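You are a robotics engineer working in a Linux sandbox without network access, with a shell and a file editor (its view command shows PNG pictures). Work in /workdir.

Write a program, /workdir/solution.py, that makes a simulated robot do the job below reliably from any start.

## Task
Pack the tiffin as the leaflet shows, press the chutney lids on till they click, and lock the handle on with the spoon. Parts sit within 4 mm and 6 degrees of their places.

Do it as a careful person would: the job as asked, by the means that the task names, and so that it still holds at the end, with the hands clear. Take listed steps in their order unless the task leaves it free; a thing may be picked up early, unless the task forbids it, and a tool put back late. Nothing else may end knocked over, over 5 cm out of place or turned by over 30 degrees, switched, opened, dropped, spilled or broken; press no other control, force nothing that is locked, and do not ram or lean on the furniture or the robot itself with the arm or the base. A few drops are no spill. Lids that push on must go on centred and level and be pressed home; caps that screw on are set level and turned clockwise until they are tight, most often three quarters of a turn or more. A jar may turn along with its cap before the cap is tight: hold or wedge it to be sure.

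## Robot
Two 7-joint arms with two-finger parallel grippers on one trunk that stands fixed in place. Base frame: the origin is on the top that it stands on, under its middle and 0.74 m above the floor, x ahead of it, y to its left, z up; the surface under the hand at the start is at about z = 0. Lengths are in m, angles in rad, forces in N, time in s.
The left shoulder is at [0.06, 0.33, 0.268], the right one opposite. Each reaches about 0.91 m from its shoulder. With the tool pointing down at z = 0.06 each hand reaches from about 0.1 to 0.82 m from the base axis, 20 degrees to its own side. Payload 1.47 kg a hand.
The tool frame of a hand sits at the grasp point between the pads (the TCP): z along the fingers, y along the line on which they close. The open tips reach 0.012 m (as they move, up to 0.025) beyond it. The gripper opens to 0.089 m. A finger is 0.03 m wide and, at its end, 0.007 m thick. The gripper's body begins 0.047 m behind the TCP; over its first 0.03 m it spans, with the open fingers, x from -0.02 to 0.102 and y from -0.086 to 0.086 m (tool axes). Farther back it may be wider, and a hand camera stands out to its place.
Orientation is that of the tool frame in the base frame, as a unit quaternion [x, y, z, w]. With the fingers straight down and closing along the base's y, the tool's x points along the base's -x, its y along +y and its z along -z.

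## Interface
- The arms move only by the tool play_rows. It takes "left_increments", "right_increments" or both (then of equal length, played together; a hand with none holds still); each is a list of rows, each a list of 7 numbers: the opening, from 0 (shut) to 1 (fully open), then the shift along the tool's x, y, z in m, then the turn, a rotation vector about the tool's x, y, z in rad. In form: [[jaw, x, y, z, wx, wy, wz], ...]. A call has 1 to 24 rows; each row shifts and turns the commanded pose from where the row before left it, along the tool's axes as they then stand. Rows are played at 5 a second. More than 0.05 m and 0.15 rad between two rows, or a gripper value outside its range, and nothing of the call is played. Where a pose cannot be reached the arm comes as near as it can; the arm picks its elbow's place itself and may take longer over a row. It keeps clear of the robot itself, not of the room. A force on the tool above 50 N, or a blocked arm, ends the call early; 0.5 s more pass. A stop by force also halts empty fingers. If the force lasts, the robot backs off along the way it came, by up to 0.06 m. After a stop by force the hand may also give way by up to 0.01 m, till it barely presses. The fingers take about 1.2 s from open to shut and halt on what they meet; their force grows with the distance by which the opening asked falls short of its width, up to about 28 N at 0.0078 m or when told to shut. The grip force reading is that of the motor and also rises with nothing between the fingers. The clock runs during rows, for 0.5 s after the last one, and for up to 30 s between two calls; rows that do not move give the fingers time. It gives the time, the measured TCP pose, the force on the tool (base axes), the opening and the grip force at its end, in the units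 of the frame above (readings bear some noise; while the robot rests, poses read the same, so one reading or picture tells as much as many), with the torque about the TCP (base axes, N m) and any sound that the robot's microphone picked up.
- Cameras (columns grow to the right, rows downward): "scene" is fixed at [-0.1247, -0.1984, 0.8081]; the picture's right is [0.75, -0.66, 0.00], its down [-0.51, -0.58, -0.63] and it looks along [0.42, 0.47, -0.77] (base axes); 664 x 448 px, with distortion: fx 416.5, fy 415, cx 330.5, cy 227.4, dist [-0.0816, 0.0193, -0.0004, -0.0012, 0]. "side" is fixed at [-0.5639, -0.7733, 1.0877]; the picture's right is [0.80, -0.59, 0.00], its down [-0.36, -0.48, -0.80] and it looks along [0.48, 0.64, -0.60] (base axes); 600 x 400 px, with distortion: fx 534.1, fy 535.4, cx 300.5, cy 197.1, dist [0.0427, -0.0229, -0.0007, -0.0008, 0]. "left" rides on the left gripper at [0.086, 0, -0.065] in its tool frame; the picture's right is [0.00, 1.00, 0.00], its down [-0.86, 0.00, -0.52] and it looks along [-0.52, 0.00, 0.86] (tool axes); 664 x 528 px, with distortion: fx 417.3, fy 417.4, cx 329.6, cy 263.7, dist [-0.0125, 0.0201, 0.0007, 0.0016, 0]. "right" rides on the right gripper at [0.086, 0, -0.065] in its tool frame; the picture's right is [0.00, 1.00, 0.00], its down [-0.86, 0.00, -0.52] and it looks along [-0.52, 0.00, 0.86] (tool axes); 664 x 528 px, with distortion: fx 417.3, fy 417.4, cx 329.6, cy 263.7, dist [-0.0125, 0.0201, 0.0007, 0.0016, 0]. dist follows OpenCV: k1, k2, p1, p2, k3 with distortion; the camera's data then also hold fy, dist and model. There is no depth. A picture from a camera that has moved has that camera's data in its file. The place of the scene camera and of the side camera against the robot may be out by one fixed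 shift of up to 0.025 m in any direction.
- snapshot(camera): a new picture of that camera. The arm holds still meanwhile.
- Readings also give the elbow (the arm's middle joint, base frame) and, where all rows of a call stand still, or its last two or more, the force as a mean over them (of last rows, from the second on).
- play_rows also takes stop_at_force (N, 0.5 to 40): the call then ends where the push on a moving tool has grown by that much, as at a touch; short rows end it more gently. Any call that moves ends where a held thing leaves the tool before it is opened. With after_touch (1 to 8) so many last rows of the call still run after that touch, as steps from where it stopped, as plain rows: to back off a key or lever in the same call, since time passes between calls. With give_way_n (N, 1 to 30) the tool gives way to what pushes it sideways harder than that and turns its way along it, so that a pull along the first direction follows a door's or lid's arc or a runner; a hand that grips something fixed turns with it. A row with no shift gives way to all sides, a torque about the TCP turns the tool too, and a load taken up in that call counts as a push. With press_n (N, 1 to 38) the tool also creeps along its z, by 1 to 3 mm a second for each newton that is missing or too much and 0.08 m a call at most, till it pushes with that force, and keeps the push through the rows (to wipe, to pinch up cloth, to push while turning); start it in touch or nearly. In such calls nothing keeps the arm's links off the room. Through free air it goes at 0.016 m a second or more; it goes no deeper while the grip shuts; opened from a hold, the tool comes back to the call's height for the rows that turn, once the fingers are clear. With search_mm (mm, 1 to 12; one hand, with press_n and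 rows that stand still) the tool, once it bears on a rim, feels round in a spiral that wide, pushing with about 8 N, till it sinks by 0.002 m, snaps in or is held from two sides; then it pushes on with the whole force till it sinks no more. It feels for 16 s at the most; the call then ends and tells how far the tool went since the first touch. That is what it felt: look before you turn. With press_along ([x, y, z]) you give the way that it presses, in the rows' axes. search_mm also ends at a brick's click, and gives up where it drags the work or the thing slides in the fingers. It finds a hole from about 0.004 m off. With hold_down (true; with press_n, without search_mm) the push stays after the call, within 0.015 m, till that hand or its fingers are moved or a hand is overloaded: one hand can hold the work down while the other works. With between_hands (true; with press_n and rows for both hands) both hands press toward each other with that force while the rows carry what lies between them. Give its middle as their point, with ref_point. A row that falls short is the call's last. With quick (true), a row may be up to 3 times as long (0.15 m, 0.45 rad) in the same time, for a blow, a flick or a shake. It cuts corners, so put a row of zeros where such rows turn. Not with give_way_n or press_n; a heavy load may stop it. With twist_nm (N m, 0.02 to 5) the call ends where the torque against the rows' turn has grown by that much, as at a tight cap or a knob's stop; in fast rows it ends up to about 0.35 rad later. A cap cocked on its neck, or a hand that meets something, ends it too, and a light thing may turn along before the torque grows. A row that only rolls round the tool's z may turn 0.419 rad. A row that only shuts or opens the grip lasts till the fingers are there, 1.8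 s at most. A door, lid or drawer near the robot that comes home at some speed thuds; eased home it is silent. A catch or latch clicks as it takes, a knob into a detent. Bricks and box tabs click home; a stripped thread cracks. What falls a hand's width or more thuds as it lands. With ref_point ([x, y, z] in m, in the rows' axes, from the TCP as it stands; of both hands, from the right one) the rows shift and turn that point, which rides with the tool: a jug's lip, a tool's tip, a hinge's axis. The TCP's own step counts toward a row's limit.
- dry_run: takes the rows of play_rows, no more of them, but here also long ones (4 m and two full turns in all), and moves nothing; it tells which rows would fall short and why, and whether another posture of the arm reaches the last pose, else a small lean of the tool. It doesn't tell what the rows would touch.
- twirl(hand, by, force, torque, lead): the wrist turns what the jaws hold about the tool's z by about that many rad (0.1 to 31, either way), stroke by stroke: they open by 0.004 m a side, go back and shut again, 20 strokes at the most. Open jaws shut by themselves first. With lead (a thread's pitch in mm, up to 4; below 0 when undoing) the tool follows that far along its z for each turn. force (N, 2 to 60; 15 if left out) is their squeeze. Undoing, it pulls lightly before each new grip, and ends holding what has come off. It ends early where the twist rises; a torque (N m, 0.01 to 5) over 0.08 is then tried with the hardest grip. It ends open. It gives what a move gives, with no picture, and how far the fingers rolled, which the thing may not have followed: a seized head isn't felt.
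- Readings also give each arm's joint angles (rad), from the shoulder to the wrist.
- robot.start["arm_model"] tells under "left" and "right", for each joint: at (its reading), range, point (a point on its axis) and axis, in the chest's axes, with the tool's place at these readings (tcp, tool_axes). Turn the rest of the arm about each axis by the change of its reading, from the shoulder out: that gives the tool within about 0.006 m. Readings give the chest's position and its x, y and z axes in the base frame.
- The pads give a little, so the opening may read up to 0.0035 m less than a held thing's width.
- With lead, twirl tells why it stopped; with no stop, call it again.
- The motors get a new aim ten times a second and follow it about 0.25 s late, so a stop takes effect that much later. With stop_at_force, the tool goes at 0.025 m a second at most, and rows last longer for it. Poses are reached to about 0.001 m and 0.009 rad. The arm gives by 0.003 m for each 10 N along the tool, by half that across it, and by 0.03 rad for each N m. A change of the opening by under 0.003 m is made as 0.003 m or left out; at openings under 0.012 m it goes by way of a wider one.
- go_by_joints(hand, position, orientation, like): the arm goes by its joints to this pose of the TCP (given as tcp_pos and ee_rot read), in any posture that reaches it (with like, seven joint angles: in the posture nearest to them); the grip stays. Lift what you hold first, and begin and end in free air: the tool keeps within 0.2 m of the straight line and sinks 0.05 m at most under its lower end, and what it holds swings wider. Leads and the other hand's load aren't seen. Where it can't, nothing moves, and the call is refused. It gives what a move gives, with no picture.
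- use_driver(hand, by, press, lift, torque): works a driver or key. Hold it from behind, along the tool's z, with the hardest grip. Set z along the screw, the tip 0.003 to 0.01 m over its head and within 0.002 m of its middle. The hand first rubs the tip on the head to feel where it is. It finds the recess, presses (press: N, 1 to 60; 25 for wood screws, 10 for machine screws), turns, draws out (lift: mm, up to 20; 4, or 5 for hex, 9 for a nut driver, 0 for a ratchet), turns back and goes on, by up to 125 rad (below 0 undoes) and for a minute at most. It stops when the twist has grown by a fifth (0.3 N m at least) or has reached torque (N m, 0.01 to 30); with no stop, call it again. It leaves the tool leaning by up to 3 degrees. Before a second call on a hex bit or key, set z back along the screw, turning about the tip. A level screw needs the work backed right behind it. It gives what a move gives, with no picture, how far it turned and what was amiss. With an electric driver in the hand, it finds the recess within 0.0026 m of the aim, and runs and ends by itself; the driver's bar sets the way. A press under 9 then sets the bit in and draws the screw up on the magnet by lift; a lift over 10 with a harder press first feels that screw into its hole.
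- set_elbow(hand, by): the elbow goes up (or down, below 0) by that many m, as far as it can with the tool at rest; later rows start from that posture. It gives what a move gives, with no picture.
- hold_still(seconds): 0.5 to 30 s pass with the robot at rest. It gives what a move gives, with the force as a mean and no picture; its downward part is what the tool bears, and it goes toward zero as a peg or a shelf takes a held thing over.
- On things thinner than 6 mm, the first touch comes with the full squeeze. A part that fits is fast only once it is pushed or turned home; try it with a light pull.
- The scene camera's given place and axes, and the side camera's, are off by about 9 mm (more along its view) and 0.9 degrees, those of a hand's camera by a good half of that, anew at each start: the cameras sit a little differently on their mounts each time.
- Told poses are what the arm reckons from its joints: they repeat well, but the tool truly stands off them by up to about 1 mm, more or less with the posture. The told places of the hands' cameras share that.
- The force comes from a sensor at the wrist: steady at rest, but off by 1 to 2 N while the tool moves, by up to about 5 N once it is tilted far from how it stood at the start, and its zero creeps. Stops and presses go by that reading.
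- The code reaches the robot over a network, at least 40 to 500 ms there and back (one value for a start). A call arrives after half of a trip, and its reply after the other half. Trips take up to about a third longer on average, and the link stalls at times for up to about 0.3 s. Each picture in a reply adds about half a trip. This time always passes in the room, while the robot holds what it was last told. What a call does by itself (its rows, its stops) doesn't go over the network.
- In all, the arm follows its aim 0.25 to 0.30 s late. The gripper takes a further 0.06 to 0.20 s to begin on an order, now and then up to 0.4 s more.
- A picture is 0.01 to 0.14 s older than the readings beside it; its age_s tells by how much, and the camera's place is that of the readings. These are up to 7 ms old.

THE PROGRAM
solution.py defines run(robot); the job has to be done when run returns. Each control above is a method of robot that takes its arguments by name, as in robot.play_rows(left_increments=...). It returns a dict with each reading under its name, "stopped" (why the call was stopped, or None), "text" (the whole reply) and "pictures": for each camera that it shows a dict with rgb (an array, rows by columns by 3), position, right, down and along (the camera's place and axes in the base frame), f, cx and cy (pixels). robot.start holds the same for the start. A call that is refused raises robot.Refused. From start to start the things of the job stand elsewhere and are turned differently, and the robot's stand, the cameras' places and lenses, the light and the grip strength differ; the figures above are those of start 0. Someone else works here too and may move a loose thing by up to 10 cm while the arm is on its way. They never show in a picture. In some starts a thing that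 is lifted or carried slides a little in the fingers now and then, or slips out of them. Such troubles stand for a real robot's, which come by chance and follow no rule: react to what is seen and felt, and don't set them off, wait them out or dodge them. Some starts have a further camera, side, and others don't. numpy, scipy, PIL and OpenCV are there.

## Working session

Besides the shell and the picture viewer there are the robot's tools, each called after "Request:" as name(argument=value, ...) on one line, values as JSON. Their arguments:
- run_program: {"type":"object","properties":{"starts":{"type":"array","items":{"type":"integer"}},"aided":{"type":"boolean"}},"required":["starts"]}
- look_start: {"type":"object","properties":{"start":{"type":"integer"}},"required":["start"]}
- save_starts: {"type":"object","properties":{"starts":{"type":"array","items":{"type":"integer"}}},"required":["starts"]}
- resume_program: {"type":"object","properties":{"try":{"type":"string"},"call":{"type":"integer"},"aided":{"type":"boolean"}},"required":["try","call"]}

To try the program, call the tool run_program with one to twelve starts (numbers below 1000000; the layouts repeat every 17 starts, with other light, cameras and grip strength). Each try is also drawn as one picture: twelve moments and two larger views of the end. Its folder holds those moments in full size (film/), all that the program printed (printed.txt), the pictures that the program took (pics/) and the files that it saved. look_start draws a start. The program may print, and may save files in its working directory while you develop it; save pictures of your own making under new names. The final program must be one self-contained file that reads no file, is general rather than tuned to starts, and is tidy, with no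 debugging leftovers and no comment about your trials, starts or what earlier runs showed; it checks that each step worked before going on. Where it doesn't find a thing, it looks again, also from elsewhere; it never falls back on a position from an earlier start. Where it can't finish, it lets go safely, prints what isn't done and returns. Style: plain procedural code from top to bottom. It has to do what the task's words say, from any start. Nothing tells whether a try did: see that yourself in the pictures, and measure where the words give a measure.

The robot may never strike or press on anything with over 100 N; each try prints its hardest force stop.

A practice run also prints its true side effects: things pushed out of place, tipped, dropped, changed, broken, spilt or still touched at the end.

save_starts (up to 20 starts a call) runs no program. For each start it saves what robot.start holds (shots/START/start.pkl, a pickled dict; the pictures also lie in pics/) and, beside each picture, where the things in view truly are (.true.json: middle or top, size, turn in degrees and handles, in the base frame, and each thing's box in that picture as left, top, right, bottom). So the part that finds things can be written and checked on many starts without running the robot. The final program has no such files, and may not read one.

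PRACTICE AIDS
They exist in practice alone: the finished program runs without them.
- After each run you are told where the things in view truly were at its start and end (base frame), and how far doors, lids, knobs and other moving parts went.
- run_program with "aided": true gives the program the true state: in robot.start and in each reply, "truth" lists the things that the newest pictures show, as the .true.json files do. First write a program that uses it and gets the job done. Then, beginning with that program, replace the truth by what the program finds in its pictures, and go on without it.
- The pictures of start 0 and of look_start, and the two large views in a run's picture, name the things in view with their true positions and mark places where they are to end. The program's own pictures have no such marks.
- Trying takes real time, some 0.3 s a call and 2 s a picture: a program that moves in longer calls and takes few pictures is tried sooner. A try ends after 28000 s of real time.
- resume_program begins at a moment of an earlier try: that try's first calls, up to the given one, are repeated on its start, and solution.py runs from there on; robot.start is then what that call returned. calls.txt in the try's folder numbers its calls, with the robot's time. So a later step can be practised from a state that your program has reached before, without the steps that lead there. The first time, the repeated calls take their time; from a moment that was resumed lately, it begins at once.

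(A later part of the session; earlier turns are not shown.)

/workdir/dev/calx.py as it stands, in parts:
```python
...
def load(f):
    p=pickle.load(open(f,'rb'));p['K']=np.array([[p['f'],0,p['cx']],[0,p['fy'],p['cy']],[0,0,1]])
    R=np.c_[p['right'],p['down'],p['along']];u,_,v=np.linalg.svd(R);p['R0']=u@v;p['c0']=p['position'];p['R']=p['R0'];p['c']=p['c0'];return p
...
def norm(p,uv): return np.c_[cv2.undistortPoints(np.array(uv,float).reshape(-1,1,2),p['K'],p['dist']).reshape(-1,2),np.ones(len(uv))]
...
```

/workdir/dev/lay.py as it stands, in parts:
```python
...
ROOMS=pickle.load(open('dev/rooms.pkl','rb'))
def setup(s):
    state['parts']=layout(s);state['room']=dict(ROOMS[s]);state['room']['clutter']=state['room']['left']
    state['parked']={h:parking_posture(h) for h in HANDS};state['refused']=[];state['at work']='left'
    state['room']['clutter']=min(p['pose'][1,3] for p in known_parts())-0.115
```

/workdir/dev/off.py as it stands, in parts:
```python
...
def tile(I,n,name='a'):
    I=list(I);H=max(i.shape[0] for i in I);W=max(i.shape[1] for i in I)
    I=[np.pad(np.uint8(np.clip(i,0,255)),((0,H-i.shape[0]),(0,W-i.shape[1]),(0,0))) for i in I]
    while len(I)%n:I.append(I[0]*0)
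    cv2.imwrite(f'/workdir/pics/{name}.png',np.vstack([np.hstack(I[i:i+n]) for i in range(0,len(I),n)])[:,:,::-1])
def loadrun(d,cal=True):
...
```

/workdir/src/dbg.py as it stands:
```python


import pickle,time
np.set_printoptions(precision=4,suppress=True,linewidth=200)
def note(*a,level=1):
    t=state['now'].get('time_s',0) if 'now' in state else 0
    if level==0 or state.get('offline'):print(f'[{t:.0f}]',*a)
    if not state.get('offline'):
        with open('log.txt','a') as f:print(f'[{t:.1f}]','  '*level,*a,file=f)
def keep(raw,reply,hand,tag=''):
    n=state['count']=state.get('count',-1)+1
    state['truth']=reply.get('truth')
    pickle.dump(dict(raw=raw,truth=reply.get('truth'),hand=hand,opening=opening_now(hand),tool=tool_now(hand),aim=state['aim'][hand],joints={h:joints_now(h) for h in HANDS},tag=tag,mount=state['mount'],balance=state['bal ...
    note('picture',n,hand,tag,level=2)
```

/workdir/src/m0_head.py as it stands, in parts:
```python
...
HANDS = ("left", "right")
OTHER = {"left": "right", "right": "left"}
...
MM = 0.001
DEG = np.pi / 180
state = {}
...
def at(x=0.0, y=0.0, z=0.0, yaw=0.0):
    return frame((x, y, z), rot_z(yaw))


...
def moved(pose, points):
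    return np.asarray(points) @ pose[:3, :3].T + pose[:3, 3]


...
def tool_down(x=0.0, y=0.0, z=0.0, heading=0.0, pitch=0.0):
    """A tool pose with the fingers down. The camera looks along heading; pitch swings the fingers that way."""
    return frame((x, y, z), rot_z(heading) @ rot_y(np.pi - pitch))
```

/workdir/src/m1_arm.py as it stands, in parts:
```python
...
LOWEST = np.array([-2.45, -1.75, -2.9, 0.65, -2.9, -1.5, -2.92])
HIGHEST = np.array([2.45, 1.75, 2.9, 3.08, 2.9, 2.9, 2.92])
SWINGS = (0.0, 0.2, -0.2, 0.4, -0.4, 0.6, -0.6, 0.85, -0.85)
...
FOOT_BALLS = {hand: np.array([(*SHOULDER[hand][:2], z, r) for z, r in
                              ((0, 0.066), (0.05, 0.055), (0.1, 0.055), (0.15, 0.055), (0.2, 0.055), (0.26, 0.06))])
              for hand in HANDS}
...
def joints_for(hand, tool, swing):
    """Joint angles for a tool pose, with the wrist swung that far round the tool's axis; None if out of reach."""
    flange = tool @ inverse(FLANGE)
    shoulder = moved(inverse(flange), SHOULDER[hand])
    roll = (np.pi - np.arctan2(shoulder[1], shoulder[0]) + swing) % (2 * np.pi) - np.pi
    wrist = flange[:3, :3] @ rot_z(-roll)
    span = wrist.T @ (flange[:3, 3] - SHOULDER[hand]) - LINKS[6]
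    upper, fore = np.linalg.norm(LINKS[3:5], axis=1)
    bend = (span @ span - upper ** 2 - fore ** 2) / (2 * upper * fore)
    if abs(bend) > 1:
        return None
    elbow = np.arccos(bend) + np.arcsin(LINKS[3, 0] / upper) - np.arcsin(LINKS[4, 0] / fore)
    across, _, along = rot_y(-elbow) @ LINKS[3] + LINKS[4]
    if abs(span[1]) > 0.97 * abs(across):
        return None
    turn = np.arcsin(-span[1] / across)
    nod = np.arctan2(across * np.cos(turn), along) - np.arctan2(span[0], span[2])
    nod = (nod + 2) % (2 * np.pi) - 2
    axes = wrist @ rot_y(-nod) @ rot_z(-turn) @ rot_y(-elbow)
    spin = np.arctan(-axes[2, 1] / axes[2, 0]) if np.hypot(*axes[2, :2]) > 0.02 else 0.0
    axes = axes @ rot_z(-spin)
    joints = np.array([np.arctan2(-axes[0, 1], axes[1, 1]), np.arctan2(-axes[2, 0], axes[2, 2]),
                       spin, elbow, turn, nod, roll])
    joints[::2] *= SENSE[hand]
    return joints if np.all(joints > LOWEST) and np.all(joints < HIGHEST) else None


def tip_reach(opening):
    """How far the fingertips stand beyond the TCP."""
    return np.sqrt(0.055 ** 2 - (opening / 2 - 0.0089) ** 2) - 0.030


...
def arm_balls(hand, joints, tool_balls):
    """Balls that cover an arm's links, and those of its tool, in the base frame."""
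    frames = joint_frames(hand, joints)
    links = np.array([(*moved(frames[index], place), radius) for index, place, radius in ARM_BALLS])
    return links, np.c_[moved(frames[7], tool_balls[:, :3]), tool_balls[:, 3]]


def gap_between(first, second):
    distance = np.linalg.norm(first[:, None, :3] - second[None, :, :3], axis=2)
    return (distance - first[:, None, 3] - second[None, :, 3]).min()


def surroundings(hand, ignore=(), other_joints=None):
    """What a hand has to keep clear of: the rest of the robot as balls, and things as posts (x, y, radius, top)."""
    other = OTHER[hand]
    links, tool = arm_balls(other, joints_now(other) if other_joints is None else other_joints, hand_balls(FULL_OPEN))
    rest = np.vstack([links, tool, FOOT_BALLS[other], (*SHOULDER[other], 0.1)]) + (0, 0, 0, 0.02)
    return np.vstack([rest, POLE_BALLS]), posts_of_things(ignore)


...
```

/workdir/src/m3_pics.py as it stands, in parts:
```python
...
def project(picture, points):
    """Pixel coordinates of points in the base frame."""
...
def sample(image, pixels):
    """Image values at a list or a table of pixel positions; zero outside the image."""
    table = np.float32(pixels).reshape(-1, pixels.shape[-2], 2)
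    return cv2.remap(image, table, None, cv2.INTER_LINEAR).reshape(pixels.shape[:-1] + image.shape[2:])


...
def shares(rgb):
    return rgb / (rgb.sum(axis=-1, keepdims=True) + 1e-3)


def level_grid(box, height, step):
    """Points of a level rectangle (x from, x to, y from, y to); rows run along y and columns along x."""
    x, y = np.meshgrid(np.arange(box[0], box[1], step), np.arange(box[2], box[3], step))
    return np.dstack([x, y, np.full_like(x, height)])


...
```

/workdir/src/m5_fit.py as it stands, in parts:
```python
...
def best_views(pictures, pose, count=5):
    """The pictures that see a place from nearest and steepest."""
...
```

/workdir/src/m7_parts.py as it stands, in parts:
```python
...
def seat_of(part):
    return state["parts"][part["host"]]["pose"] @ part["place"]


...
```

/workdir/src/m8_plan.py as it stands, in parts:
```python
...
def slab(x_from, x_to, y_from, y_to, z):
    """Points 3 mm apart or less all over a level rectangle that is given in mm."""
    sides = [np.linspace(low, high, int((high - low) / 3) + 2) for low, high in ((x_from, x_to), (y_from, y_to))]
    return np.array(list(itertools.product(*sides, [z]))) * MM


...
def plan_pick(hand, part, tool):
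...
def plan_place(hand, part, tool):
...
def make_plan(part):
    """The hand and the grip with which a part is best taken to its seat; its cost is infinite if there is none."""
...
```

View /workdir/pics/a.png

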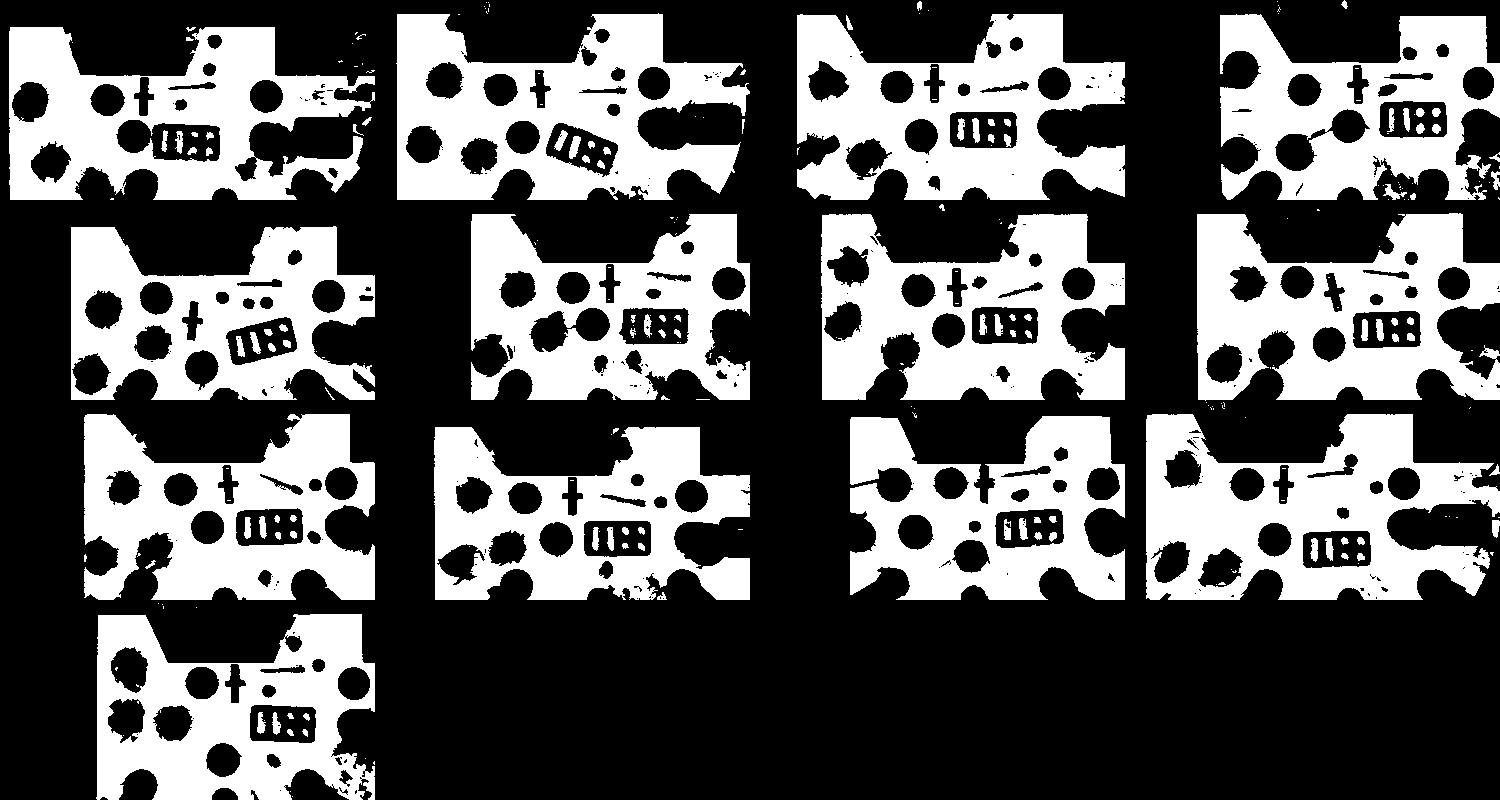

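```bash
cd /workdir && cat >> dev/lay.py <<'E'
def why(hand,joints,tool_balls,around):
    links, tool = arm_balls(hand, joints, tool_balls)
    balls = np.vstack([links, tool]);x, y, z, radius = balls.T
    room, posts = state["room"], around[1]
    G={'front':room["front"] - x,'left':room["left"] - y,'clutter':np.maximum(y - room["clutter"], z - 0.19)}
    for i,(foot, low, high) in enumerate(room["leaflets"]):G[f'leaf{i}']=np.maximum.reduce([low - y, y - high, z - 0.28, 0.875 * (foot - x) + 0.484 * z])
    if len(posts):G['posts']=np.maximum(np.hypot(x - posts[:, :1], y - posts[:, 1:2]) - posts[:, 2:3], z - posts[:, 3:]).min(0)
    o=[((g-radius).min(),k,int((g-radius).argmin())) for k,g in G.items()]+[(gap_between(balls, around[0][:-14]),'other',0),(gap_between(balls, around[0][-14:]),'pole',0),(gap_between(tool, FOOT_BALLS[hand]),'foot',0)]
    return min(o)
def diag(part):
    global best_approach
    old=best_approach
    def ba(hand,options,tool_balls,ignore):
        r=old(hand,options,tool_balls,ignore)
        if r[0]<np.inf:return f'ok {r[0]:.1f}'
        if min(o[0] for o in options)==np.inf:return 'crowded'
        around = surroundings(hand, ignore, state["parked"][OTHER[hand]]);B=[(-9,'ik',0)]
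        for c,t,tools in options:
            if c==np.inf:continue
            for sw in SWINGS:
                J=[joints_for(hand,T,sw) for T in tools]
                if any(j is None for j in J):continue
                B.append(min(why(hand,j,tool_balls,around if i==0 else (around[0],around[1][:0]))+(i,) for i,j in enumerate(J)))
        b=max(B);return (round(b[0]*1000),)+b[1:]
    best_approach=ba
    for tool in GRIPS[part['kind']]['tools'][:2]:
        print('     ',part['name'],part['pose'][:2,3].round(2),[(h,'pick',plan_pick(h,part,tool),'place',plan_place(h,part,tool)) for h in HANDS])
    best_approach=old
E
cat > /tmp/t3.py <<'E'
exec(open('dev/lay.py').read())
for s in sorted(ROOMS):
    setup(s);P=state['parts'];t=time.time();out=[]
    c=[]
    for k in range(2):
        P['carrier']['pose']=P['carrier']['pose']@at(yaw=np.pi);c.append(make_plan(P['spoon'])['cost'])
        if c[-1]==np.inf and 'v' in sys.argv:diag(P['spoon'])
    if c[0]<c[1]:P['carrier']['pose']=P['carrier']['pose']@at(yaw=np.pi)
    for n,p in list(P.items())[1:]:
        if p['pose'] is not None:
            pl=make_plan(p);out.append(f"{n.split()[-1][:3]}:{pl.get('hand','-')[0]}{pl['cost']:.1f}");state['at work']=pl.get('hand')
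            if pl['cost']==np.inf and ('v' not in sys.argv or p['kind'] not in('laddu','spoon')):diag(p)
        p['pose']=seat_of(p);p['packed']=True
    print(s,np.round(c,1),' '.join(out),round(time.time()-t))
E
python3 /tmp/t3.py v | sed "s/'//g"
```

```text
      first roll [0.24 0.24] [(left, pick, crowded, place, (-9000, ik, 0)), (right, pick, crowded, place, (-9000, ik, 0))]
      first roll [0.24 0.24] [(left, pick, (-9000, ik, 0), place, (-9000, ik, 0)), (right, pick, (-1, posts, 11, 0), place, (-9000, ik, 0))]
      red pot [0.38 0.17] [(left, pick, ok 0.3, place, (-9000, ik, 0)), (right, pick, ok 0.3, place, (-9000, ik, 0))]
      red pot [0.38 0.17] [(left, pick, ok 0.3, place, (-9000, ik, 0)), (right, pick, ok 0.3, place, (-9000, ik, 0))]
      red lid [0.63 0.04] [(left, pick, (3, front, 5, 1), place, (-9000, ik, 0)), (right, pick, (3, front, 5, 1), place, (-9000, ik, 0))]
      red lid [0.63 0.04] [(left, pick, (-2, front, 5, 0), place, (-9000, ik, 0)), (right, pick, (-2, front, 5, 1), place, (-9000, ik, 0))]
0 [0.5 0.5] tin:l0.7 rol:-inf rol:l4.8 tin:l0.6 pot:-inf pot:l3.6 lid:-inf lid:l1.7 tin:l0.6 lad:l2.7 lad:l2.7 lad:-inf lad:-inf cov:l1.3 han:l0.7 spo:-inf 3
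      spoon [0.43 0.  ] [(left, pick, (-32, clutter, 22, 1), place, ok 0.1), (right, pick, (-32, clutter, 22, 1), place, (-9000, ik, 0))]
      spoon [0.43 0.  ] [(left, pick, (-32, clutter, 22, 1), place, ok 0.1), (right, pick, (-32, clutter, 22, 1), place, ok 0.1)]
      second roll [0.22 0.1 ] [(left, pick, ok 1.1, place, (-9000, ik, 0)), (right, pick, ok 1.1, place, (-8, other, 0, 0))]
      second roll [0.22 0.1 ] [(left, pick, ok 1.2, place, (-9000, ik, 0)), (right, pick, ok 1.2, place, (-7, other, 0, 1))]
      green pot [0.56 0.04] [(left, pick, ok 1.0, place, (-9000, ik, 0)), (right, pick, ok 1.0, place, (-5, other, 0, 0))]
      green pot [0.56 0.04] [(left, pick, ok 1.1, place, (-9000, ik, 0)), (right, pick, ok 1.1, place, (-8, other, 0, 0))]
1 [inf inf] tin:l0.7 rol:r3.0 rol:-inf tin:l1.0 pot:l2.3 pot:-inf lid:l2.0 tin:l0.6 lad:l2.9 lad:l3.5 lad:-inf lad:-inf cov:l1.3 han:l0.7 spo:-inf 3
      spoon [ 0.45 -0.11] [(left, pick, (-9000, ik, 0), place, (-16, pole, 0, 0)), (right, pick, (-40, clutter, 22, 1), place, (-51, pole, 0, 1))]
      spoon [ 0.45 -0.11] [(left, pick, (-9000, ik, 0), place, ok 0.2), (right, pick, (-40, clutter, 22, 1), place, (-9000, ik, 0))]
      green pot [0.08 0.16] [(left, pick, (-9000, ik, 0), place, ok 0.7), (right, pick, (-5, other, 0, 1), place, ok 0.9)]
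      green pot [0.08 0.16] [(left, pick, (-9000, ik, 0), place, ok 0.7), (right, pick, (-5, other, 0, 1), place, ok 0.8)]
2 [inf inf] tin:l1.2 rol:r2.6 rol:r3.9 tin:l0.9 pot:l2.0 pot:-inf lid:r2.7 tin:l1.0 lad:l2.6 lad:l3.1 lad:-inf lad:-inf cov:l1.3 han:l0.6 spo:-inf 4
      spoon [ 0.49 -0.24] [(left, pick, (-9000, ik, 0), place, ok 0.6), (right, pick, ok 1.3, place, (-9000, ik, 0))]
      middle tin [0.22 0.37] [(left, pick, (-12, pole, 0, 0), place, ok 0.3), (right, pick, (-67, other, 0, 1), place, ok 0.3)]
      middle tin [0.22 0.37] [(left, pick, (-12, pole, 0, 0), place, ok 0.3), (right, pick, (-67, other, 0, 1), place, ok 0.3)]
      red pot [ 0.08 -0.2 ] [(left, pick, (-49, other, 0, 1), place, ok 0.7), (right, pick, (-9000, ik, 0), place, ok 0.7)]
      red pot [ 0.08 -0.2 ] [(left, pick, (-49, other, 0, 1), place, ok 0.7), (right, pick, (-9000, ik, 0), place, ok 0.7)]
3 [inf 1.7] tin:l0.7 rol:l2.2 rol:l3.9 tin:-inf pot:-inf pot:r1.4 lid:r3.1 tin:l0.9 lad:l2.7 lad:r4.3 lad:-inf lad:-inf cov:l1.3 han:l0.7 spo:-inf 4
      spoon [ 0.46 -0.13] [(left, pick, (-9000, ik, 0), place, (-24, pole, 0, 2)), (right, pick, ok 0.8, place, (-48, pole, 0, 0))]
4 [inf 1.2] tin:l0.8 rol:l2.6 rol:l4.0 tin:l3.2 pot:r2.4 pot:r1.2 lid:r1.3 tin:l1.2 lad:l3.2 lad:l4.3 lad:-inf lad:-inf cov:l1.5 han:l0.9 spo:-inf 3
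      spoon [ 0.49 -0.27] [(left, pick, (-9000, ik, 0), place, ok 0.6), (right, pick, (-14, clutter, 22, 1), place, (-9000, ik, 0))]
      spoon [ 0.49 -0.27] [(left, pick, (-9000, ik, 0), place, ok 0.1), (right, pick, (-14, clutter, 22, 1), place, ok 0.1)]
6 [inf inf] tin:l0.6 rol:l2.2 rol:l3.9 tin:l1.1 pot:l1.1 pot:l1.5 lid:r2.2 tin:l0.9 lad:l2.9 lad:l3.8 lad:-inf lad:-inf cov:r1.7 han:r0.6 spo:-inf 3
      spoon [ 0.43 -0.18] [(left, pick, (-9000, ik, 0), place, ok 1.4), (right, pick, (-24, clutter, 22, 1), place, (-9000, ik, 0))]
      spoon [ 0.43 -0.18] [(left, pick, (-9000, ik, 0), place, ok 0.9), (right, pick, (-24, clutter, 22, 1), place, (-62, pole, 0, 0))]
8 [inf inf] tin:r1.1 rol:r2.2 rol:r3.8 tin:l0.9 pot:l1.2 pot:l1.1 lid:r2.3 tin:l1.1 lad:l2.7 lad:l3.5 lad:-inf lad:-inf cov:l1.3 han:l0.6 spo:-inf 3
      spoon [ 0.5  -0.14] [(left, pick, (-9000, ik, 0), place, (-39, pole, 0, 1)), (right, pick, ok 1.8, place, (-51, pole, 0, 0))]
9 [2.3 inf] tin:r1.3 rol:r2.2 rol:r3.8 tin:l1.7 pot:l1.8 pot:l1.0 lid:r2.4 tin:l0.9 lad:l2.8 lad:l4.2 lad:-inf lad:-inf cov:l1.3 han:l0.6 spo:-inf 3
      spoon [ 0.46 -0.22] [(left, pick, (-9000, ik, 0), place, ok 0.4), (right, pick, ok 0.6, place, (-9000, ik, 0))]
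      green pot [ 0.25 -0.35] [(left, pick, (3, other, 0, 1), place, ok 0.8), (right, pick, (-9000, ik, 0), place, ok 0.7)]
      green pot [ 0.25 -0.35] [(left, pick, (3, other, 0, 1), place, ok 0.8), (right, pick, (-9000, ik, 0), place, ok 0.7)]
      red lid [ 0.09 -0.16] [(left, pick, (-8, other, 0, 0), place, ok 0.9), (right, pick, (-9000, ik, 0), place, ok 0.9)]
      red lid [ 0.09 -0.16] [(left, pick, (-8, other, 0, 0), place, ok 0.9), (right, pick, (-9000, ik, 0), place, ok 0.9)]
11 [inf  1.] tin:l1.0 rol:l2.2 rol:l3.8 tin:l0.8 pot:r2.3 pot:-inf lid:-inf tin:l0.9 lad:l2.8 lad:l3.0 lad:-inf lad:-inf cov:l1.3 han:l0.7 spo:-inf 4
      spoon [ 0.4  -0.08] [(left, pick, ok 0.5, place, (-5, leaf1, 22, 1)), (right, pick, ok 0.7, place, (-9000, ik, 0))]
      green pot [ 0.58 -0.1 ] [(left, pick, (2, leaf1, 23, 1), place, ok 0.7), (right, pick, (2, leaf1, 23, 1), place, ok 0.8)]
      green pot [ 0.58 -0.1 ] [(left, pick, (0, leaf1, 23, 1), place, ok 0.7), (right, pick, (0, leaf1, 23, 1), place, ok 0.9)]
13 [inf  1.] tin:l0.8 rol:l2.2 rol:l3.9 tin:l0.6 pot:l1.5 pot:-inf lid:l2.1 tin:l0.6 lad:l2.7 lad:l2.7 lad:-inf lad:-inf cov:l1.3 han:l0.6 spo:-inf 4
      spoon [ 0.5  -0.21] [(left, pick, (-9000, ik, 0), place, ok 1.4), (right, pick, ok 0.6, place, (-9000, ik, 0))]
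      spoon [ 0.5  -0.21] [(left, pick, (-9000, ik, 0), place, (-57, other, 0, 0)), (right, pick, ok 0.6, place, (-9000, ik, 0))]
14 [inf inf] tin:l1.0 rol:l2.6 rol:r4.4 tin:l1.2 pot:r1.3 pot:r1.1 lid:r1.8 tin:l1.2 lad:l3.2 lad:l4.4 lad:-inf lad:-inf cov:r1.4 han:r0.7 spo:-inf 3
      spoon [0.5  0.08] [(left, pick, crowded, place, ok 0.1), (right, pick, crowded, place, ok 0.4)]
      spoon [0.5  0.08] [(left, pick, crowded, place, ok 0.3), (right, pick, crowded, place, (-9000, ik, 0))]
      first roll [0.2  0.14] [(left, pick, ok 1.2, place, (-9000, ik, 0)), (right, pick, ok 1.2, place, (-7, other, 0, 1))]
      first roll [0.2  0.14] [(left, pick, ok 1.2, place, (-9000, ik, 0)), (right, pick, ok 1.2, place, (-2, other, 0, 1))]
      red pot [0.63 0.06] [(left, pick, (-5, leaf1, 12, 1), place, (-9000, ik, 0)), (right, pick, (-5, leaf1, 12, 0), place, (-1, other, 0, 0))]
      red pot [0.63 0.06] [(left, pick, (-6, leaf1, 23, 1), place, (-9000, ik, 0)), (right, pick, (-6, leaf1, 23, 1), place, (-4, other, 0, 0))]
      red lid [ 0.55 -0.  ] [(left, pick, ok 0.5, place, (-9000, ik, 0)), (right, pick, ok 0.6, place, (-3, other, 0, 0))]
      red lid [ 0.55 -0.  ] [(left, pick, ok 0.6, place, (-9000, ik, 0)), (right, pick, ok 0.6, place, (-27, other, 0, 0))]
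15 [inf inf] tin:l0.7 rol:-inf rol:r4.7 tin:l0.9 pot:-inf pot:r1.8 lid:-inf tin:l1.0 lad:l3.6 lad:l4.3 lad:-inf lad:-inf cov:l1.4 han:l0.7 spo:-inf 3
      spoon [ 0.51 -0.22] [(left, pick, (-9000, ik, 0), place, (-9000, ik, 0)), (right, pick, (3, clutter, 22, 1), place, (-120, other, 0, 1))]
      spoon [ 0.51 -0.22] [(left, pick, (-9000, ik, 0), place, (4, other, 0, 0)), (right, pick, (3, clutter, 22, 1), place, ok 0.2)]
      red pot [ 0.16 -0.19] [(left, pick, (0, other, 0, 1), place, ok 1.1), (right, pick, (-9000, ik, 0), place, ok 0.9)]
      red pot [ 0.16 -0.19] [(left, pick, (0, other, 0, 1), place, ok 1.0), (right, pick, (-9000, ik, 0), place, ok 0.7)]
16 [inf inf] tin:l0.9 rol:l2.4 rol:l4.4 tin:l1.0 pot:-inf pot:r2.1 lid:r1.3 tin:l1.4 lad:l3.0 lad:l5.2 lad:-inf lad:-inf cov:r1.5 han:r0.7 spo:-inf 4
```

```bash
cd /workdir && python3 - <<'E'
exec(open('dev/off.py').read())
d=pickle.load(open('shots/0/start.pkl','rb'));m=d['arm_model']['left']
print(m if not isinstance(m,dict) else {k:([j['range'] for j in v] if k=='joints' else None) for k,v in m.items()})
for sw in (0,0.85,np.pi,np.pi-0.5):
  for z in (0.03,0.09,0.2,0.26,0.35):
    R=[(r,joints_for('right',tool_down(0.06+r,-0.33,z,np.pi/2),sw)) for r in np.arange(0.02,0.8,0.005)]
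    R=[x for x in R if x[1] is not None]
    if R:print(round(sw,2),z,round(R[0][0],3),R[0][1].round(2),round(R[-1][0],3),R[-1][1].round(2))
E
```

```text
{'at': None, 'range': None, 'point': None, 'axis': None, 'slides': None, 'tcp': None, 'tool_axes': None}
0 0.03 0.235 [ 0.   -0.33 -0.    3.07  0.    0.4   1.57] 0.715 [ 0.    1.19 -0.    0.75  0.    1.2   1.57]
0 0.09 0.22 [-0.   -0.72  0.    3.07  0.    0.79  1.57] 0.715 [ 0.    1.14 -0.    0.68  0.    1.33  1.57]
0 0.2 0.085 [-0.   -1.72  0.    3.01  0.    1.86  1.57] 0.69 [ 0.    0.93 -0.    0.74  0.    1.48  1.57]
0 0.26 0.04 [-0.   -1.73 -0.    2.8   0.    2.08  1.57] 0.67 [ 0.    0.83 -0.    0.73  0.    1.58  1.57]
0 0.35 0.02 [-0.   -1.52 -0.    2.47  0.    2.19  1.57] 0.625 [ 0.    0.67 -0.    0.73  0.    1.74  1.57]
0.85 0.03 0.23 [ 1.04 -1.04 -1.42  2.97 -1.32  1.07  2.42] 0.43 [-1.36  1.15  1.44  2.28 -1.32  1.2   2.42]
0.85 0.09 0.18 [ 0.91 -1.71 -1.14  3.08 -1.15  1.73  2.42] 0.445 [ 1.79 -1.33 -1.48  2.2  -1.32  1.5   2.42]
0.85 0.2 0.125 [ 0.96 -1.73 -0.49  2.93 -0.52  1.92  2.42] 0.475 [ 1.98 -1.47 -1.17  1.95 -1.31  1.9   2.42]
0.85 0.26 0.055 [ 0.91 -1.75 -0.16  2.78 -0.18  2.1   2.42] 0.48 [ 2.08 -1.45 -1.04  1.81 -1.3   2.05  2.42]
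0.85 0.35 0.02 [ 0.88 -1.54 -0.04  2.47 -0.05  2.21  2.42] 0.475 [ 2.24 -1.36 -0.86  1.58 -1.29  2.26  2.42]
```

```bash
cd /workdir && python3 - <<'E'
exec(open('dev/off.py').read())
d=pickle.load(open('shots/0/start.pkl','rb'))
for h in HANDS:print(d['arm_model'][h]['range'],d['arm_model'][h]['slides'])
E
cat dev/x_kin.py | head -5; grep -rn "refus" runs/01*/log.txt | cut -c1-260 | head -20
```

```text
[[-3.05433, 3.05433], [-2.02458, 2.05949], [-3.05433, 3.05433], [-0.05236, 3.15905], [-3.05433, 3.05433], [-1.65806, 3.10669], [-3.05433, 3.05433]] [False, False, False, False, False, False, False]
[[-3.05433, 3.05433], [-2.02458, 2.05949], [-3.05433, 3.05433], [-0.05236, 3.15905], [-3.05433, 3.05433], [-1.65806, 3.10669], [-3.05433, 3.05433]] [False, False, False, False, False, False, False]
SHOULDER={'left':np.array([0.06,0.33,0.268]),'right':np.array([0.06,-0.33,0.268])}
LINKS=np.array([(0,0,0),(0,0,0),(0,0,0),(0.0525,0,0.293),(-0.0775,0,0.3425),(0,0,0),(-0.076,0,0.097)])
def rz(a):
    c,s=np.cos(a),np.sin(a);return np.array([[c,-s,0],[s,c,0],[0,0,1]])
def ry(a):
runs/011_start23/log.txt:40:[75.2]    refused left [ 0.0107 -1.5388  0.2848  2.8431  0.701   1.7634 -1.8714] it found no way there; nothing moved
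runs/011_start23/log.txt:42:[76.7]    refused left [ 0.0107 -1.5388  0.2848  2.8431  0.701   1.7634 -1.8714] it found no way there; nothing moved
runs/011_start23/log.txt:44:[78.9]    refused left [ 0.0107 -1.5388  0.2848  2.8431  0.701   1.7634 -1.8714] it found no way there; nothing moved
runs/011_start25/log.txt:51:[98.0]    refused right [-0.4203 -1.4686 -0.      2.8122 -0.      1.7979 -2.5147] it found no way there; nothing moved
runs/011_start25/log.txt:52:[98.0]    refused right [-0.4203 -1.3741  0.      2.6619  0.      1.8538 -2.5147] it found no way there; nothing moved
runs/011_start25/log.txt:53:[98.0]    refused right [-0.4203 -1.3741  0.      2.6619  0.      1.8538 -2.5147] it found no way there; nothing moved
runs/011_start33/log.txt:40:[69.0]    refused left [ 0.0107 -1.5388  0.2848  2.8431  0.701   1.7634 -1.8714] it found no way there; nothing moved
runs/011_start33/log.txt:42:[70.3]    refused left [ 0.0107 -1.5388  0.2848  2.8431  0.701   1.7634 -1.8714] it found no way there; nothing moved
runs/011_start33/log.txt:44:[72.3]    refused left [ 0.0107 -1.5388  0.2848  2.8431  0.701   1.7634 -1.8714] it found no way there; nothing moved
```

View /workdir/runs/008_start12/film.png

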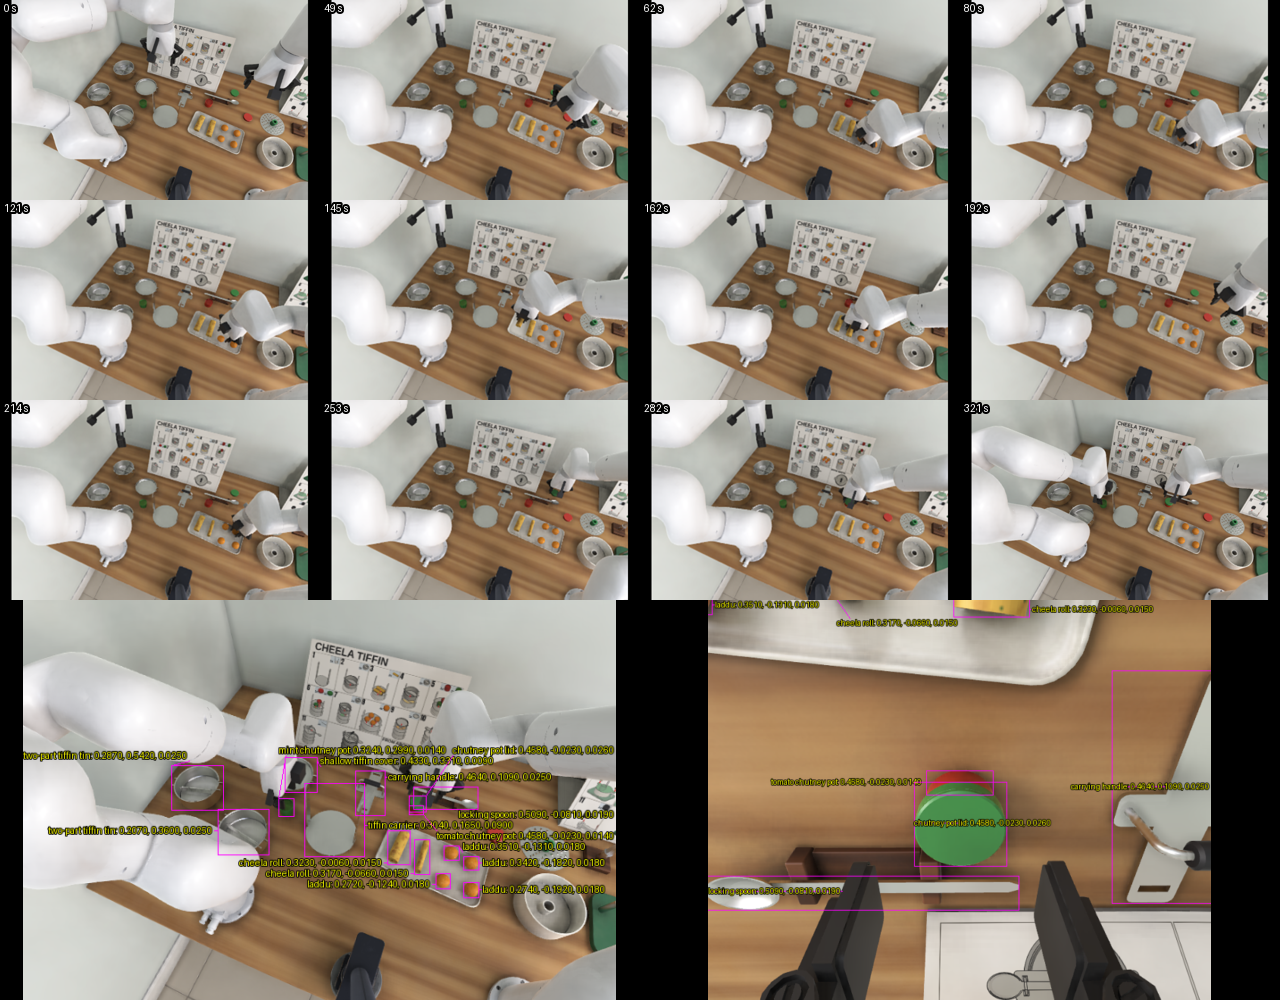

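```bash
cd /workdir && python3 - <<'E'
p='src/m1_arm.py';s=open(p).read()
s=s.replace("    turn = np.arcsin(-span[1] / across)\n","    turn = np.arcsin(-span[1] / across)\n    if abs(swing) > 2:\n        turn = np.copysign(np.pi, turn) - turn\n")
open(p,'w').write(s)
exec(open('dev/off.py').read())
LOWEST[:]=[-2.9,-1.95,-2.98,0.65,-2.98,-1.6,-2.98];HIGHEST[:]=[2.9,1.95,2.98,3.12,2.98,2.9,2.98]
for r in (0.13,0.165,0.2,0.35,0.5):
 print('r',r)
 for sw in (0.6,0.85,1.1,1.4,1.7,1.95,2.05,2.4,2.7,2.9,3.0):
    J=[joints_for('right',tool_down(0.06+r,-0.33,z,np.pi+sw),sw) for z in (0.04,0.12,0.25)]
    if any(j is not None for j in J):print('  ',sw,*[None if j is None else j[:6].round(2) for j in J])
E
```

```text
r 0.13
   0.6 None None [ 0.71 -1.48 -0.32  2.79 -0.33  1.81]
   0.85 None None [ 1.   -1.58 -0.4   2.77 -0.43  1.92]
   1.1 None None [ 1.29 -1.71 -0.44  2.74 -0.5   2.06]
   1.4 None None [ 1.63 -1.85 -0.43  2.71 -0.54  2.24]
   2.05 [-1.29 -0.49  0.92  3.01 -2.39 -0.58] [-1.26 -0.88  0.74  2.92 -2.5  -1.04] [-1.34 -1.02  0.53  2.63 -2.7  -1.47]
   2.4 [-1.01 -0.34  0.75  2.96 -2.64 -0.49] [-0.92 -0.67  0.57  2.88 -2.7  -0.9 ] [-0.97 -0.85  0.43  2.6  -2.82 -1.36]
   2.7 [-0.69 -0.25  0.53  2.93 -2.85 -0.45] [-0.58 -0.56  0.38  2.85 -2.87 -0.83] [-0.6  -0.74  0.29  2.58 -2.94 -1.29]
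r 0.165
   0.6 None [ 0.62 -1.46 -0.73  3.11 -0.73  1.48] [ 0.75 -1.35 -0.41  2.75 -0.4   1.71]
   0.85 None [ 0.91 -1.75 -0.94  3.06 -0.95  1.8 ] [ 1.06 -1.49 -0.51  2.72 -0.53  1.86]
   1.1 None None [ 1.36 -1.66 -0.55  2.69 -0.62  2.04]
   1.4 None None [ 1.71 -1.85 -0.52  2.65 -0.67  2.27]
   2.05 [-1.5  -0.47  1.17  2.9  -2.32 -0.61] [-1.38 -0.82  0.91  2.82 -2.41 -1.04] [-1.44 -0.98  0.67  2.55 -2.6  -1.47]
   2.4 [-1.32 -0.29  1.09  2.84 -2.59 -0.5 ] [-1.07 -0.57  0.75  2.78 -2.64 -0.87] [-1.07 -0.76  0.57  2.51 -2.75 -1.33]
   2.7 [-1.07 -0.18  0.93  2.81 -2.82 -0.46] [-0.72 -0.43  0.53  2.75 -2.84 -0.8 ] [-0.69 -0.63  0.39  2.49 -2.9  -1.25]
   2.9 [-0.75 -0.12  0.67  2.8  -2.97 -0.44] [-0.42 -0.38  0.32  2.74 -2.98 -0.77] None
r 0.2
   0.6 None [ 0.69 -1.2  -0.78  3.02 -0.76  1.29] [ 0.81 -1.23 -0.5   2.7  -0.47  1.62]
   0.85 None [ 0.99 -1.55 -1.    2.98 -1.01  1.64] [ 1.12 -1.41 -0.61  2.67 -0.62  1.8 ]
   1.1 None None [ 1.43 -1.62 -0.64  2.63 -0.73  2.02]
   1.4 None None [ 1.81 -1.86 -0.58  2.58 -0.78  2.31]
   2.05 [-1.7  -0.49  1.4   2.78 -2.26 -0.65] [-1.52 -0.8   1.07  2.72 -2.33 -1.05] [-1.56 -0.96  0.8   2.47 -2.51 -1.48]
   2.4 [-1.67 -0.28  1.46  2.73 -2.55 -0.52] [-1.26 -0.51  0.96  2.67 -2.59 -0.87] [-1.21 -0.7   0.72  2.42 -2.69 -1.31]
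   2.7 [-1.67 -0.16  1.54  2.69 -2.8  -0.48] [-0.93 -0.34  0.75  2.63 -2.81 -0.79] [-0.82 -0.53  0.53  2.4  -2.87 -1.22]
   2.9 [ 1.42  0.08 -1.49  2.68 -2.95 -0.46] [-0.59 -0.26  0.49  2.62 -2.96 -0.76] None
r 0.35
   0.6 [-1.59  0.46  1.48  2.62 -0.83  0.65] [ 1.26 -0.68 -1.24  2.57 -0.78  0.99] [ 1.23 -0.84 -0.94  2.34 -0.65  1.42]
   0.85 [-1.62  0.94  1.54  2.57 -1.22  1.04] [ 1.46 -1.17 -1.31  2.52 -1.13  1.39] [ 1.54 -1.21 -0.99  2.29 -0.91  1.72]
   1.1 None None [ 1.91 -1.69 -0.84  2.24 -1.16  2.2 ]
   2.05 [ 0.99  0.96 -1.37  2.26 -1.97 -1.06] [-2.05 -1.08  1.49  2.21 -2.02 -1.35] None
   2.4 [ 0.76  0.59 -1.    2.18 -2.39 -0.76] [ 1.04  0.62 -1.37  2.14 -2.41 -1.01] [-1.96 -0.69  1.41  1.93 -2.45 -1.39]
   2.7 [ 0.49  0.46 -0.63  2.14 -2.7  -0.67] [ 0.83  0.39 -1.03  2.09 -2.71 -0.89] [ 1.19  0.39 -1.5   1.89 -2.73 -1.25]
   2.9 [ 0.28  0.42 -0.36  2.12 -2.9  -0.64] [ 0.56  0.29 -0.66  2.08 -2.91 -0.85] [ 1.07  0.22 -1.23  1.87 -2.92 -1.2 ]
r 0.5
   0.6 [-1.    0.76  1.09  2.06 -0.9   0.9 ] [-1.18  0.8   1.38  2.01 -0.89  1.14] [ 1.9  -0.86 -1.43  1.81 -0.85  1.52]
   2.4 [ 0.62  1.23 -1.25  1.47 -1.95 -1.3 ] [ 0.65  1.24 -1.46  1.42 -1.92 -1.52] None
   2.7 [ 0.38  0.94 -0.69  1.4  -2.5  -1.03] [ 0.45  0.87 -0.84  1.35 -2.49 -1.21] [ 0.46  0.88 -1.12  1.06 -2.37 -1.58]
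   2.9 [ 0.21  0.87 -0.37  1.37 -2.8  -0.97] [ 0.26  0.77 -0.46  1.32 -2.79 -1.14] [ 0.28  0.74 -0.63  1.02 -2.73 -1.49]
   3.0 [ 0.12  0.85 -0.22  1.36 -2.94 -0.95] [ 0.15  0.75 -0.27  1.31 -2.94 -1.12] [ 0.17  0.71 -0.37  1.01 -2.9  -1.46]
```

```bash
cd /workdir && python3 - <<'E'
exec(open('dev/off.py').read())
P,T=loadrun('runs/011_start19')
c=at(0.465,-0.315,0)
V=best_views(P,c,12)
I=[]
for p in V[:8]:
    im=p['raw'].copy()
    for z in (0,0.02,0.04,0.06):
        cv2.circle(im,tuple(np.int32(project(p,c[:3,3]+[0,0,z])).tolist()),2,(255,0,255),-1)
    u=np.int32(project(p,c[:3,3]+[0,0,0.02]));lo=np.maximum(u-130,0)
    I.append(cv2.resize(im[lo[1]:lo[1]+260,lo[0]:lo[0]+260],None,fx=1.4,fy=1.4))
tile(I,4)
# plane sweep
V=V[:8];Z=np.arange(0,0.16,0.004);C=[]
for z in Z:
    g=level_grid((0.15,0.6,-0.45,-0.1),z,0.002)
    S=np.array([shares(sample(p['rgb'],project(p,g))) for p in V]);W=np.array([sample(p['seen'],project(p,g)) for p in V])[...,None]
    m=(S*W).sum(0)/(W.sum(0)+1e-6);v=((abs(S-m)*W).sum(0)/(W.sum(0)+1e-6)).sum(2)
    gr=(((S[...,1]>0.38)*W[...,0]).sum(0)/(W.sum(0)[...,0]+1e-6))[:,130:]
    print(round(z,3),(gr>0.8).sum(),end='; ')
E
```

```text
0.0 113; 0.004 145; 0.008 154; 0.012 159; 0.016 166; 0.02 166; 0.024 150; 0.028 113; 0.032 57; 0.036 15; 0.04 0; 0.044 0; 0.048 0; 0.052 0; 0.056 0; 0.06 0; 0.064 0; 0.068 0; 0.072 0; 0.076 0; 0.08 0; 0.084 0; 0.088 0; 0.092 0; 0.096 0; 0.1 0; 0.104 0; 0.108 0; 0.112 0; 0.116 3; 0.12 6; 0.124 5; 0.128 3; 0.132 0; 0.136 0; 0.14 0; 0.144 6; 0.148 33; 0.152 54; 0.156 70; 
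```

View /workdir/pics/a.png

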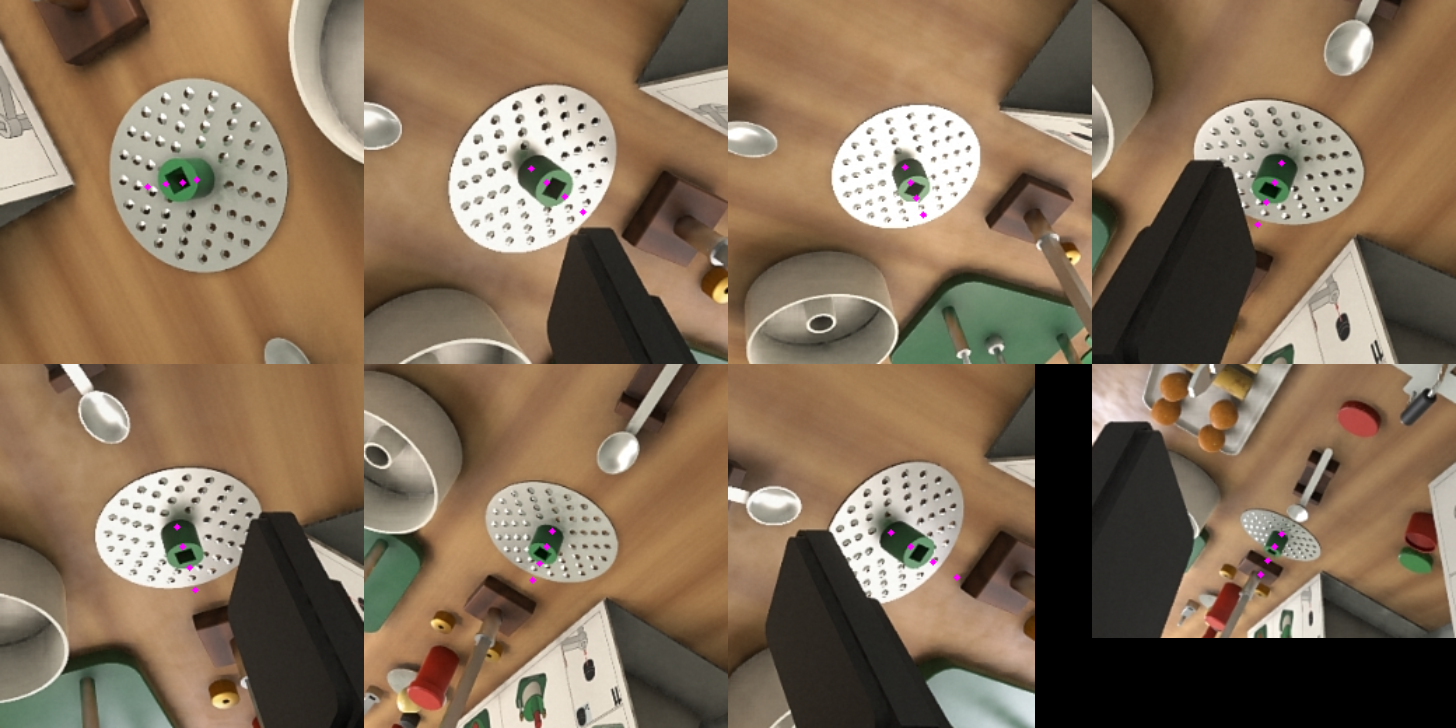

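```bash
cd /workdir && cat > /tmp/t4.py <<'E'
exec(open('dev/off.py').read())
def hp(opening):
    half,tip=opening/2,tip_reach(opening*MM)/MM
    f=slab(-9,9,half+7,half+50,0)/MM
    f[:,2]=tip-np.interp(f[:,1]-half,(7,12.5,13,19.5,33,50),(8,10,33,43,55,72))
    f=np.vstack([f,slab(-15,15,half,half+7,tip)/MM,slab(-9,9,half+7,half+13,tip-10)/MM])
    return np.vstack([f,f*(1,-1,1),slab(-23,32,-51,51,-47)/MM])
def gaps(P,nb):
    x,y,z=P.T;r=np.hypot(x,y)
    wall=np.maximum(abs(r-58.5)-1.5,z-50).min()
    up=np.maximum.reduce([abs(abs(x)-63)-1.5,abs(y)-9,z-87,(abs(y)-9)*0.874+(z-78)*0.486]).min()
    n=min([np.linalg.norm(P-(a,b,22),axis=1).min()-16.4 for a,b in nb]+[9])
    return wall,up,n
H=hp(36)
for nb in ([],[(-22,22)],[(22,-22)],[(-22,22),(22,-22)]):
  for pitch in (0,4,8,12):
    R=[]
    for h in range(0,360,3):
        for sh in np.arange(-8,8.1,1):
            T=tool_down(22,22,0,h*DEG,pitch*DEG)@at(sh,0,-25)
            P=moved(T,H)
            over=np.minimum(abs(P[:,0]),abs(P[:,1]))<2.5
            lift=25.5-P[over,2].min();P[:,2]+=lift
            g=gaps(P,nb);R.append((min(g),h,sh,round(lift,1),np.round(g,1)))
    R.sort(key=lambda r:-r[0]);print(nb,pitch,[r[1:] for r in R[:3]])
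E
python3 /tmp/t4.py | sed 's/np.float64//g;s/array//g'
```

```text
[] 0 [(36, (8.0), (24.7), ([8.9, 9.5, 9. ])), (216, (-8.0), (24.7), ([8.9, 9.5, 9. ])), (33, (8.0), (24.7), ([8.1, 9.7, 9. ]))]
[] 4 [(39, (8.0), (25.8), ([ 9.8, 10.6,  9. ])), (42, (8.0), (25.8), ([10.6,  9.2,  9. ])), (39, (7.0), (25.9), ([ 8.9, 10.1,  9. ]))]
[] 8 [(36, (8.0), (26.8), ([ 9. , 13.1,  9. ])), (39, (7.0), (27.1), ([ 9. , 12.7,  9. ])), (39, (8.0), (26.8), ([ 9.8, 12.8,  9. ]))]
[] 12 [(36, (8.0), (27.8), ([ 9.1, 14.9,  9. ])), (39, (7.0), (28.2), ([ 9.2, 14.6,  9. ])), (39, (8.0), (27.8), ([ 9.9, 14.4,  9. ]))]
[(-22, 22)] 0 [(207, (-4.0), (24.7), ([3.7, 9.7, 4.1])), (27, (4.0), (24.7), ([3.7, 9.7, 4.1])), (30, (3.0), (24.7), ([3.5, 9.7, 4. ]))]
[(-22, 22)] 4 [(24, (5.0), (25.9), ([ 3.8, 12. ,  4.1])), (27, (4.0), (25.9), ([ 3.7, 11.8,  4.1])), (21, (6.0), (26.2), ([ 3.7, 14. ,  4.1]))]
[(-22, 22)] 8 [(21, (6.0), (27.7), ([ 4. , 18. ,  4.2])), (24, (5.0), (27.2), ([ 3.9, 15.2,  4.1])), (27, (4.0), (27.0), ([ 3.8, 14. ,  4.1]))]
[(-22, 22)] 12 [(18, (7.0), (29.3), ([ 4.2, 24.5,  4.5])), (21, (6.0), (29.1), ([ 4.2, 21.8,  4.4])), (24, (5.0), (28.9), ([ 4.1, 19.9,  4.4]))]
[(22, -22)] 0 [(192, (-8.0), (24.7), ([1.9, 9.7, 1.7])), (12, (8.0), (24.7), ([ 1.9, 16. ,  1.7])), (192, (-7.0), (24.7), ([1.4, 9.7, 1.7]))]
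[(22, -22)] 4 [(12, (8.0), (26.3), ([ 2.3, 20.4,  2.2])), (42, (-2.0), (25.7), ([2.1, 2. , 2.1])), (12, (7.0), (26.3), ([ 1.8, 19.8,  2.2]))]
[(22, -22)] 8 [(45, (-2.0), (26.6), ([3. , 3.1, 3.1])), (12, (8.0), (28.0), ([ 2.7, 24.8,  2.4])), (48, (0.0), (26.8), ([4. , 2.9, 2.2]))]
[(22, -22)] 12 [(51, (0.0), (27.9), ([3.5, 3.6, 3.5])), (48, (-1.0), (27.7), ([3.4, 4.7, 3.3])), (45, (-2.0), (27.5), ([3.2, 5.8, 3.2]))]
[(-22, 22), (22, -22)] 0 [(192, (-8.0), (24.7), ([1.9, 9.7, 1.7])), (12, (8.0), (24.7), ([ 1.9, 16. ,  1.7])), (192, (-7.0), (24.7), ([1.4, 9.7, 1.7]))]
[(-22, 22), (22, -22)] 4 [(12, (8.0), (26.3), ([ 2.3, 20.4,  2.2])), (42, (-2.0), (25.7), ([2.1, 2. , 2.1])), (12, (7.0), (26.3), ([ 1.8, 19.8,  2.2]))]
[(-22, 22), (22, -22)] 8 [(45, (-2.0), (26.6), ([3. , 3.1, 3.1])), (12, (8.0), (28.0), ([ 2.7, 24.8,  2.4])), (12, (7.0), (27.8), ([ 2.2, 24.3,  2.4]))]
[(-22, 22), (22, -22)] 12 [(45, (-2.0), (27.5), ([3.2, 5.8, 3.2])), (12, (8.0), (29.5), ([ 3. , 26.6,  2.7])), (12, (7.0), (29.3), ([ 2.5, 26.8,  2.6]))]
```

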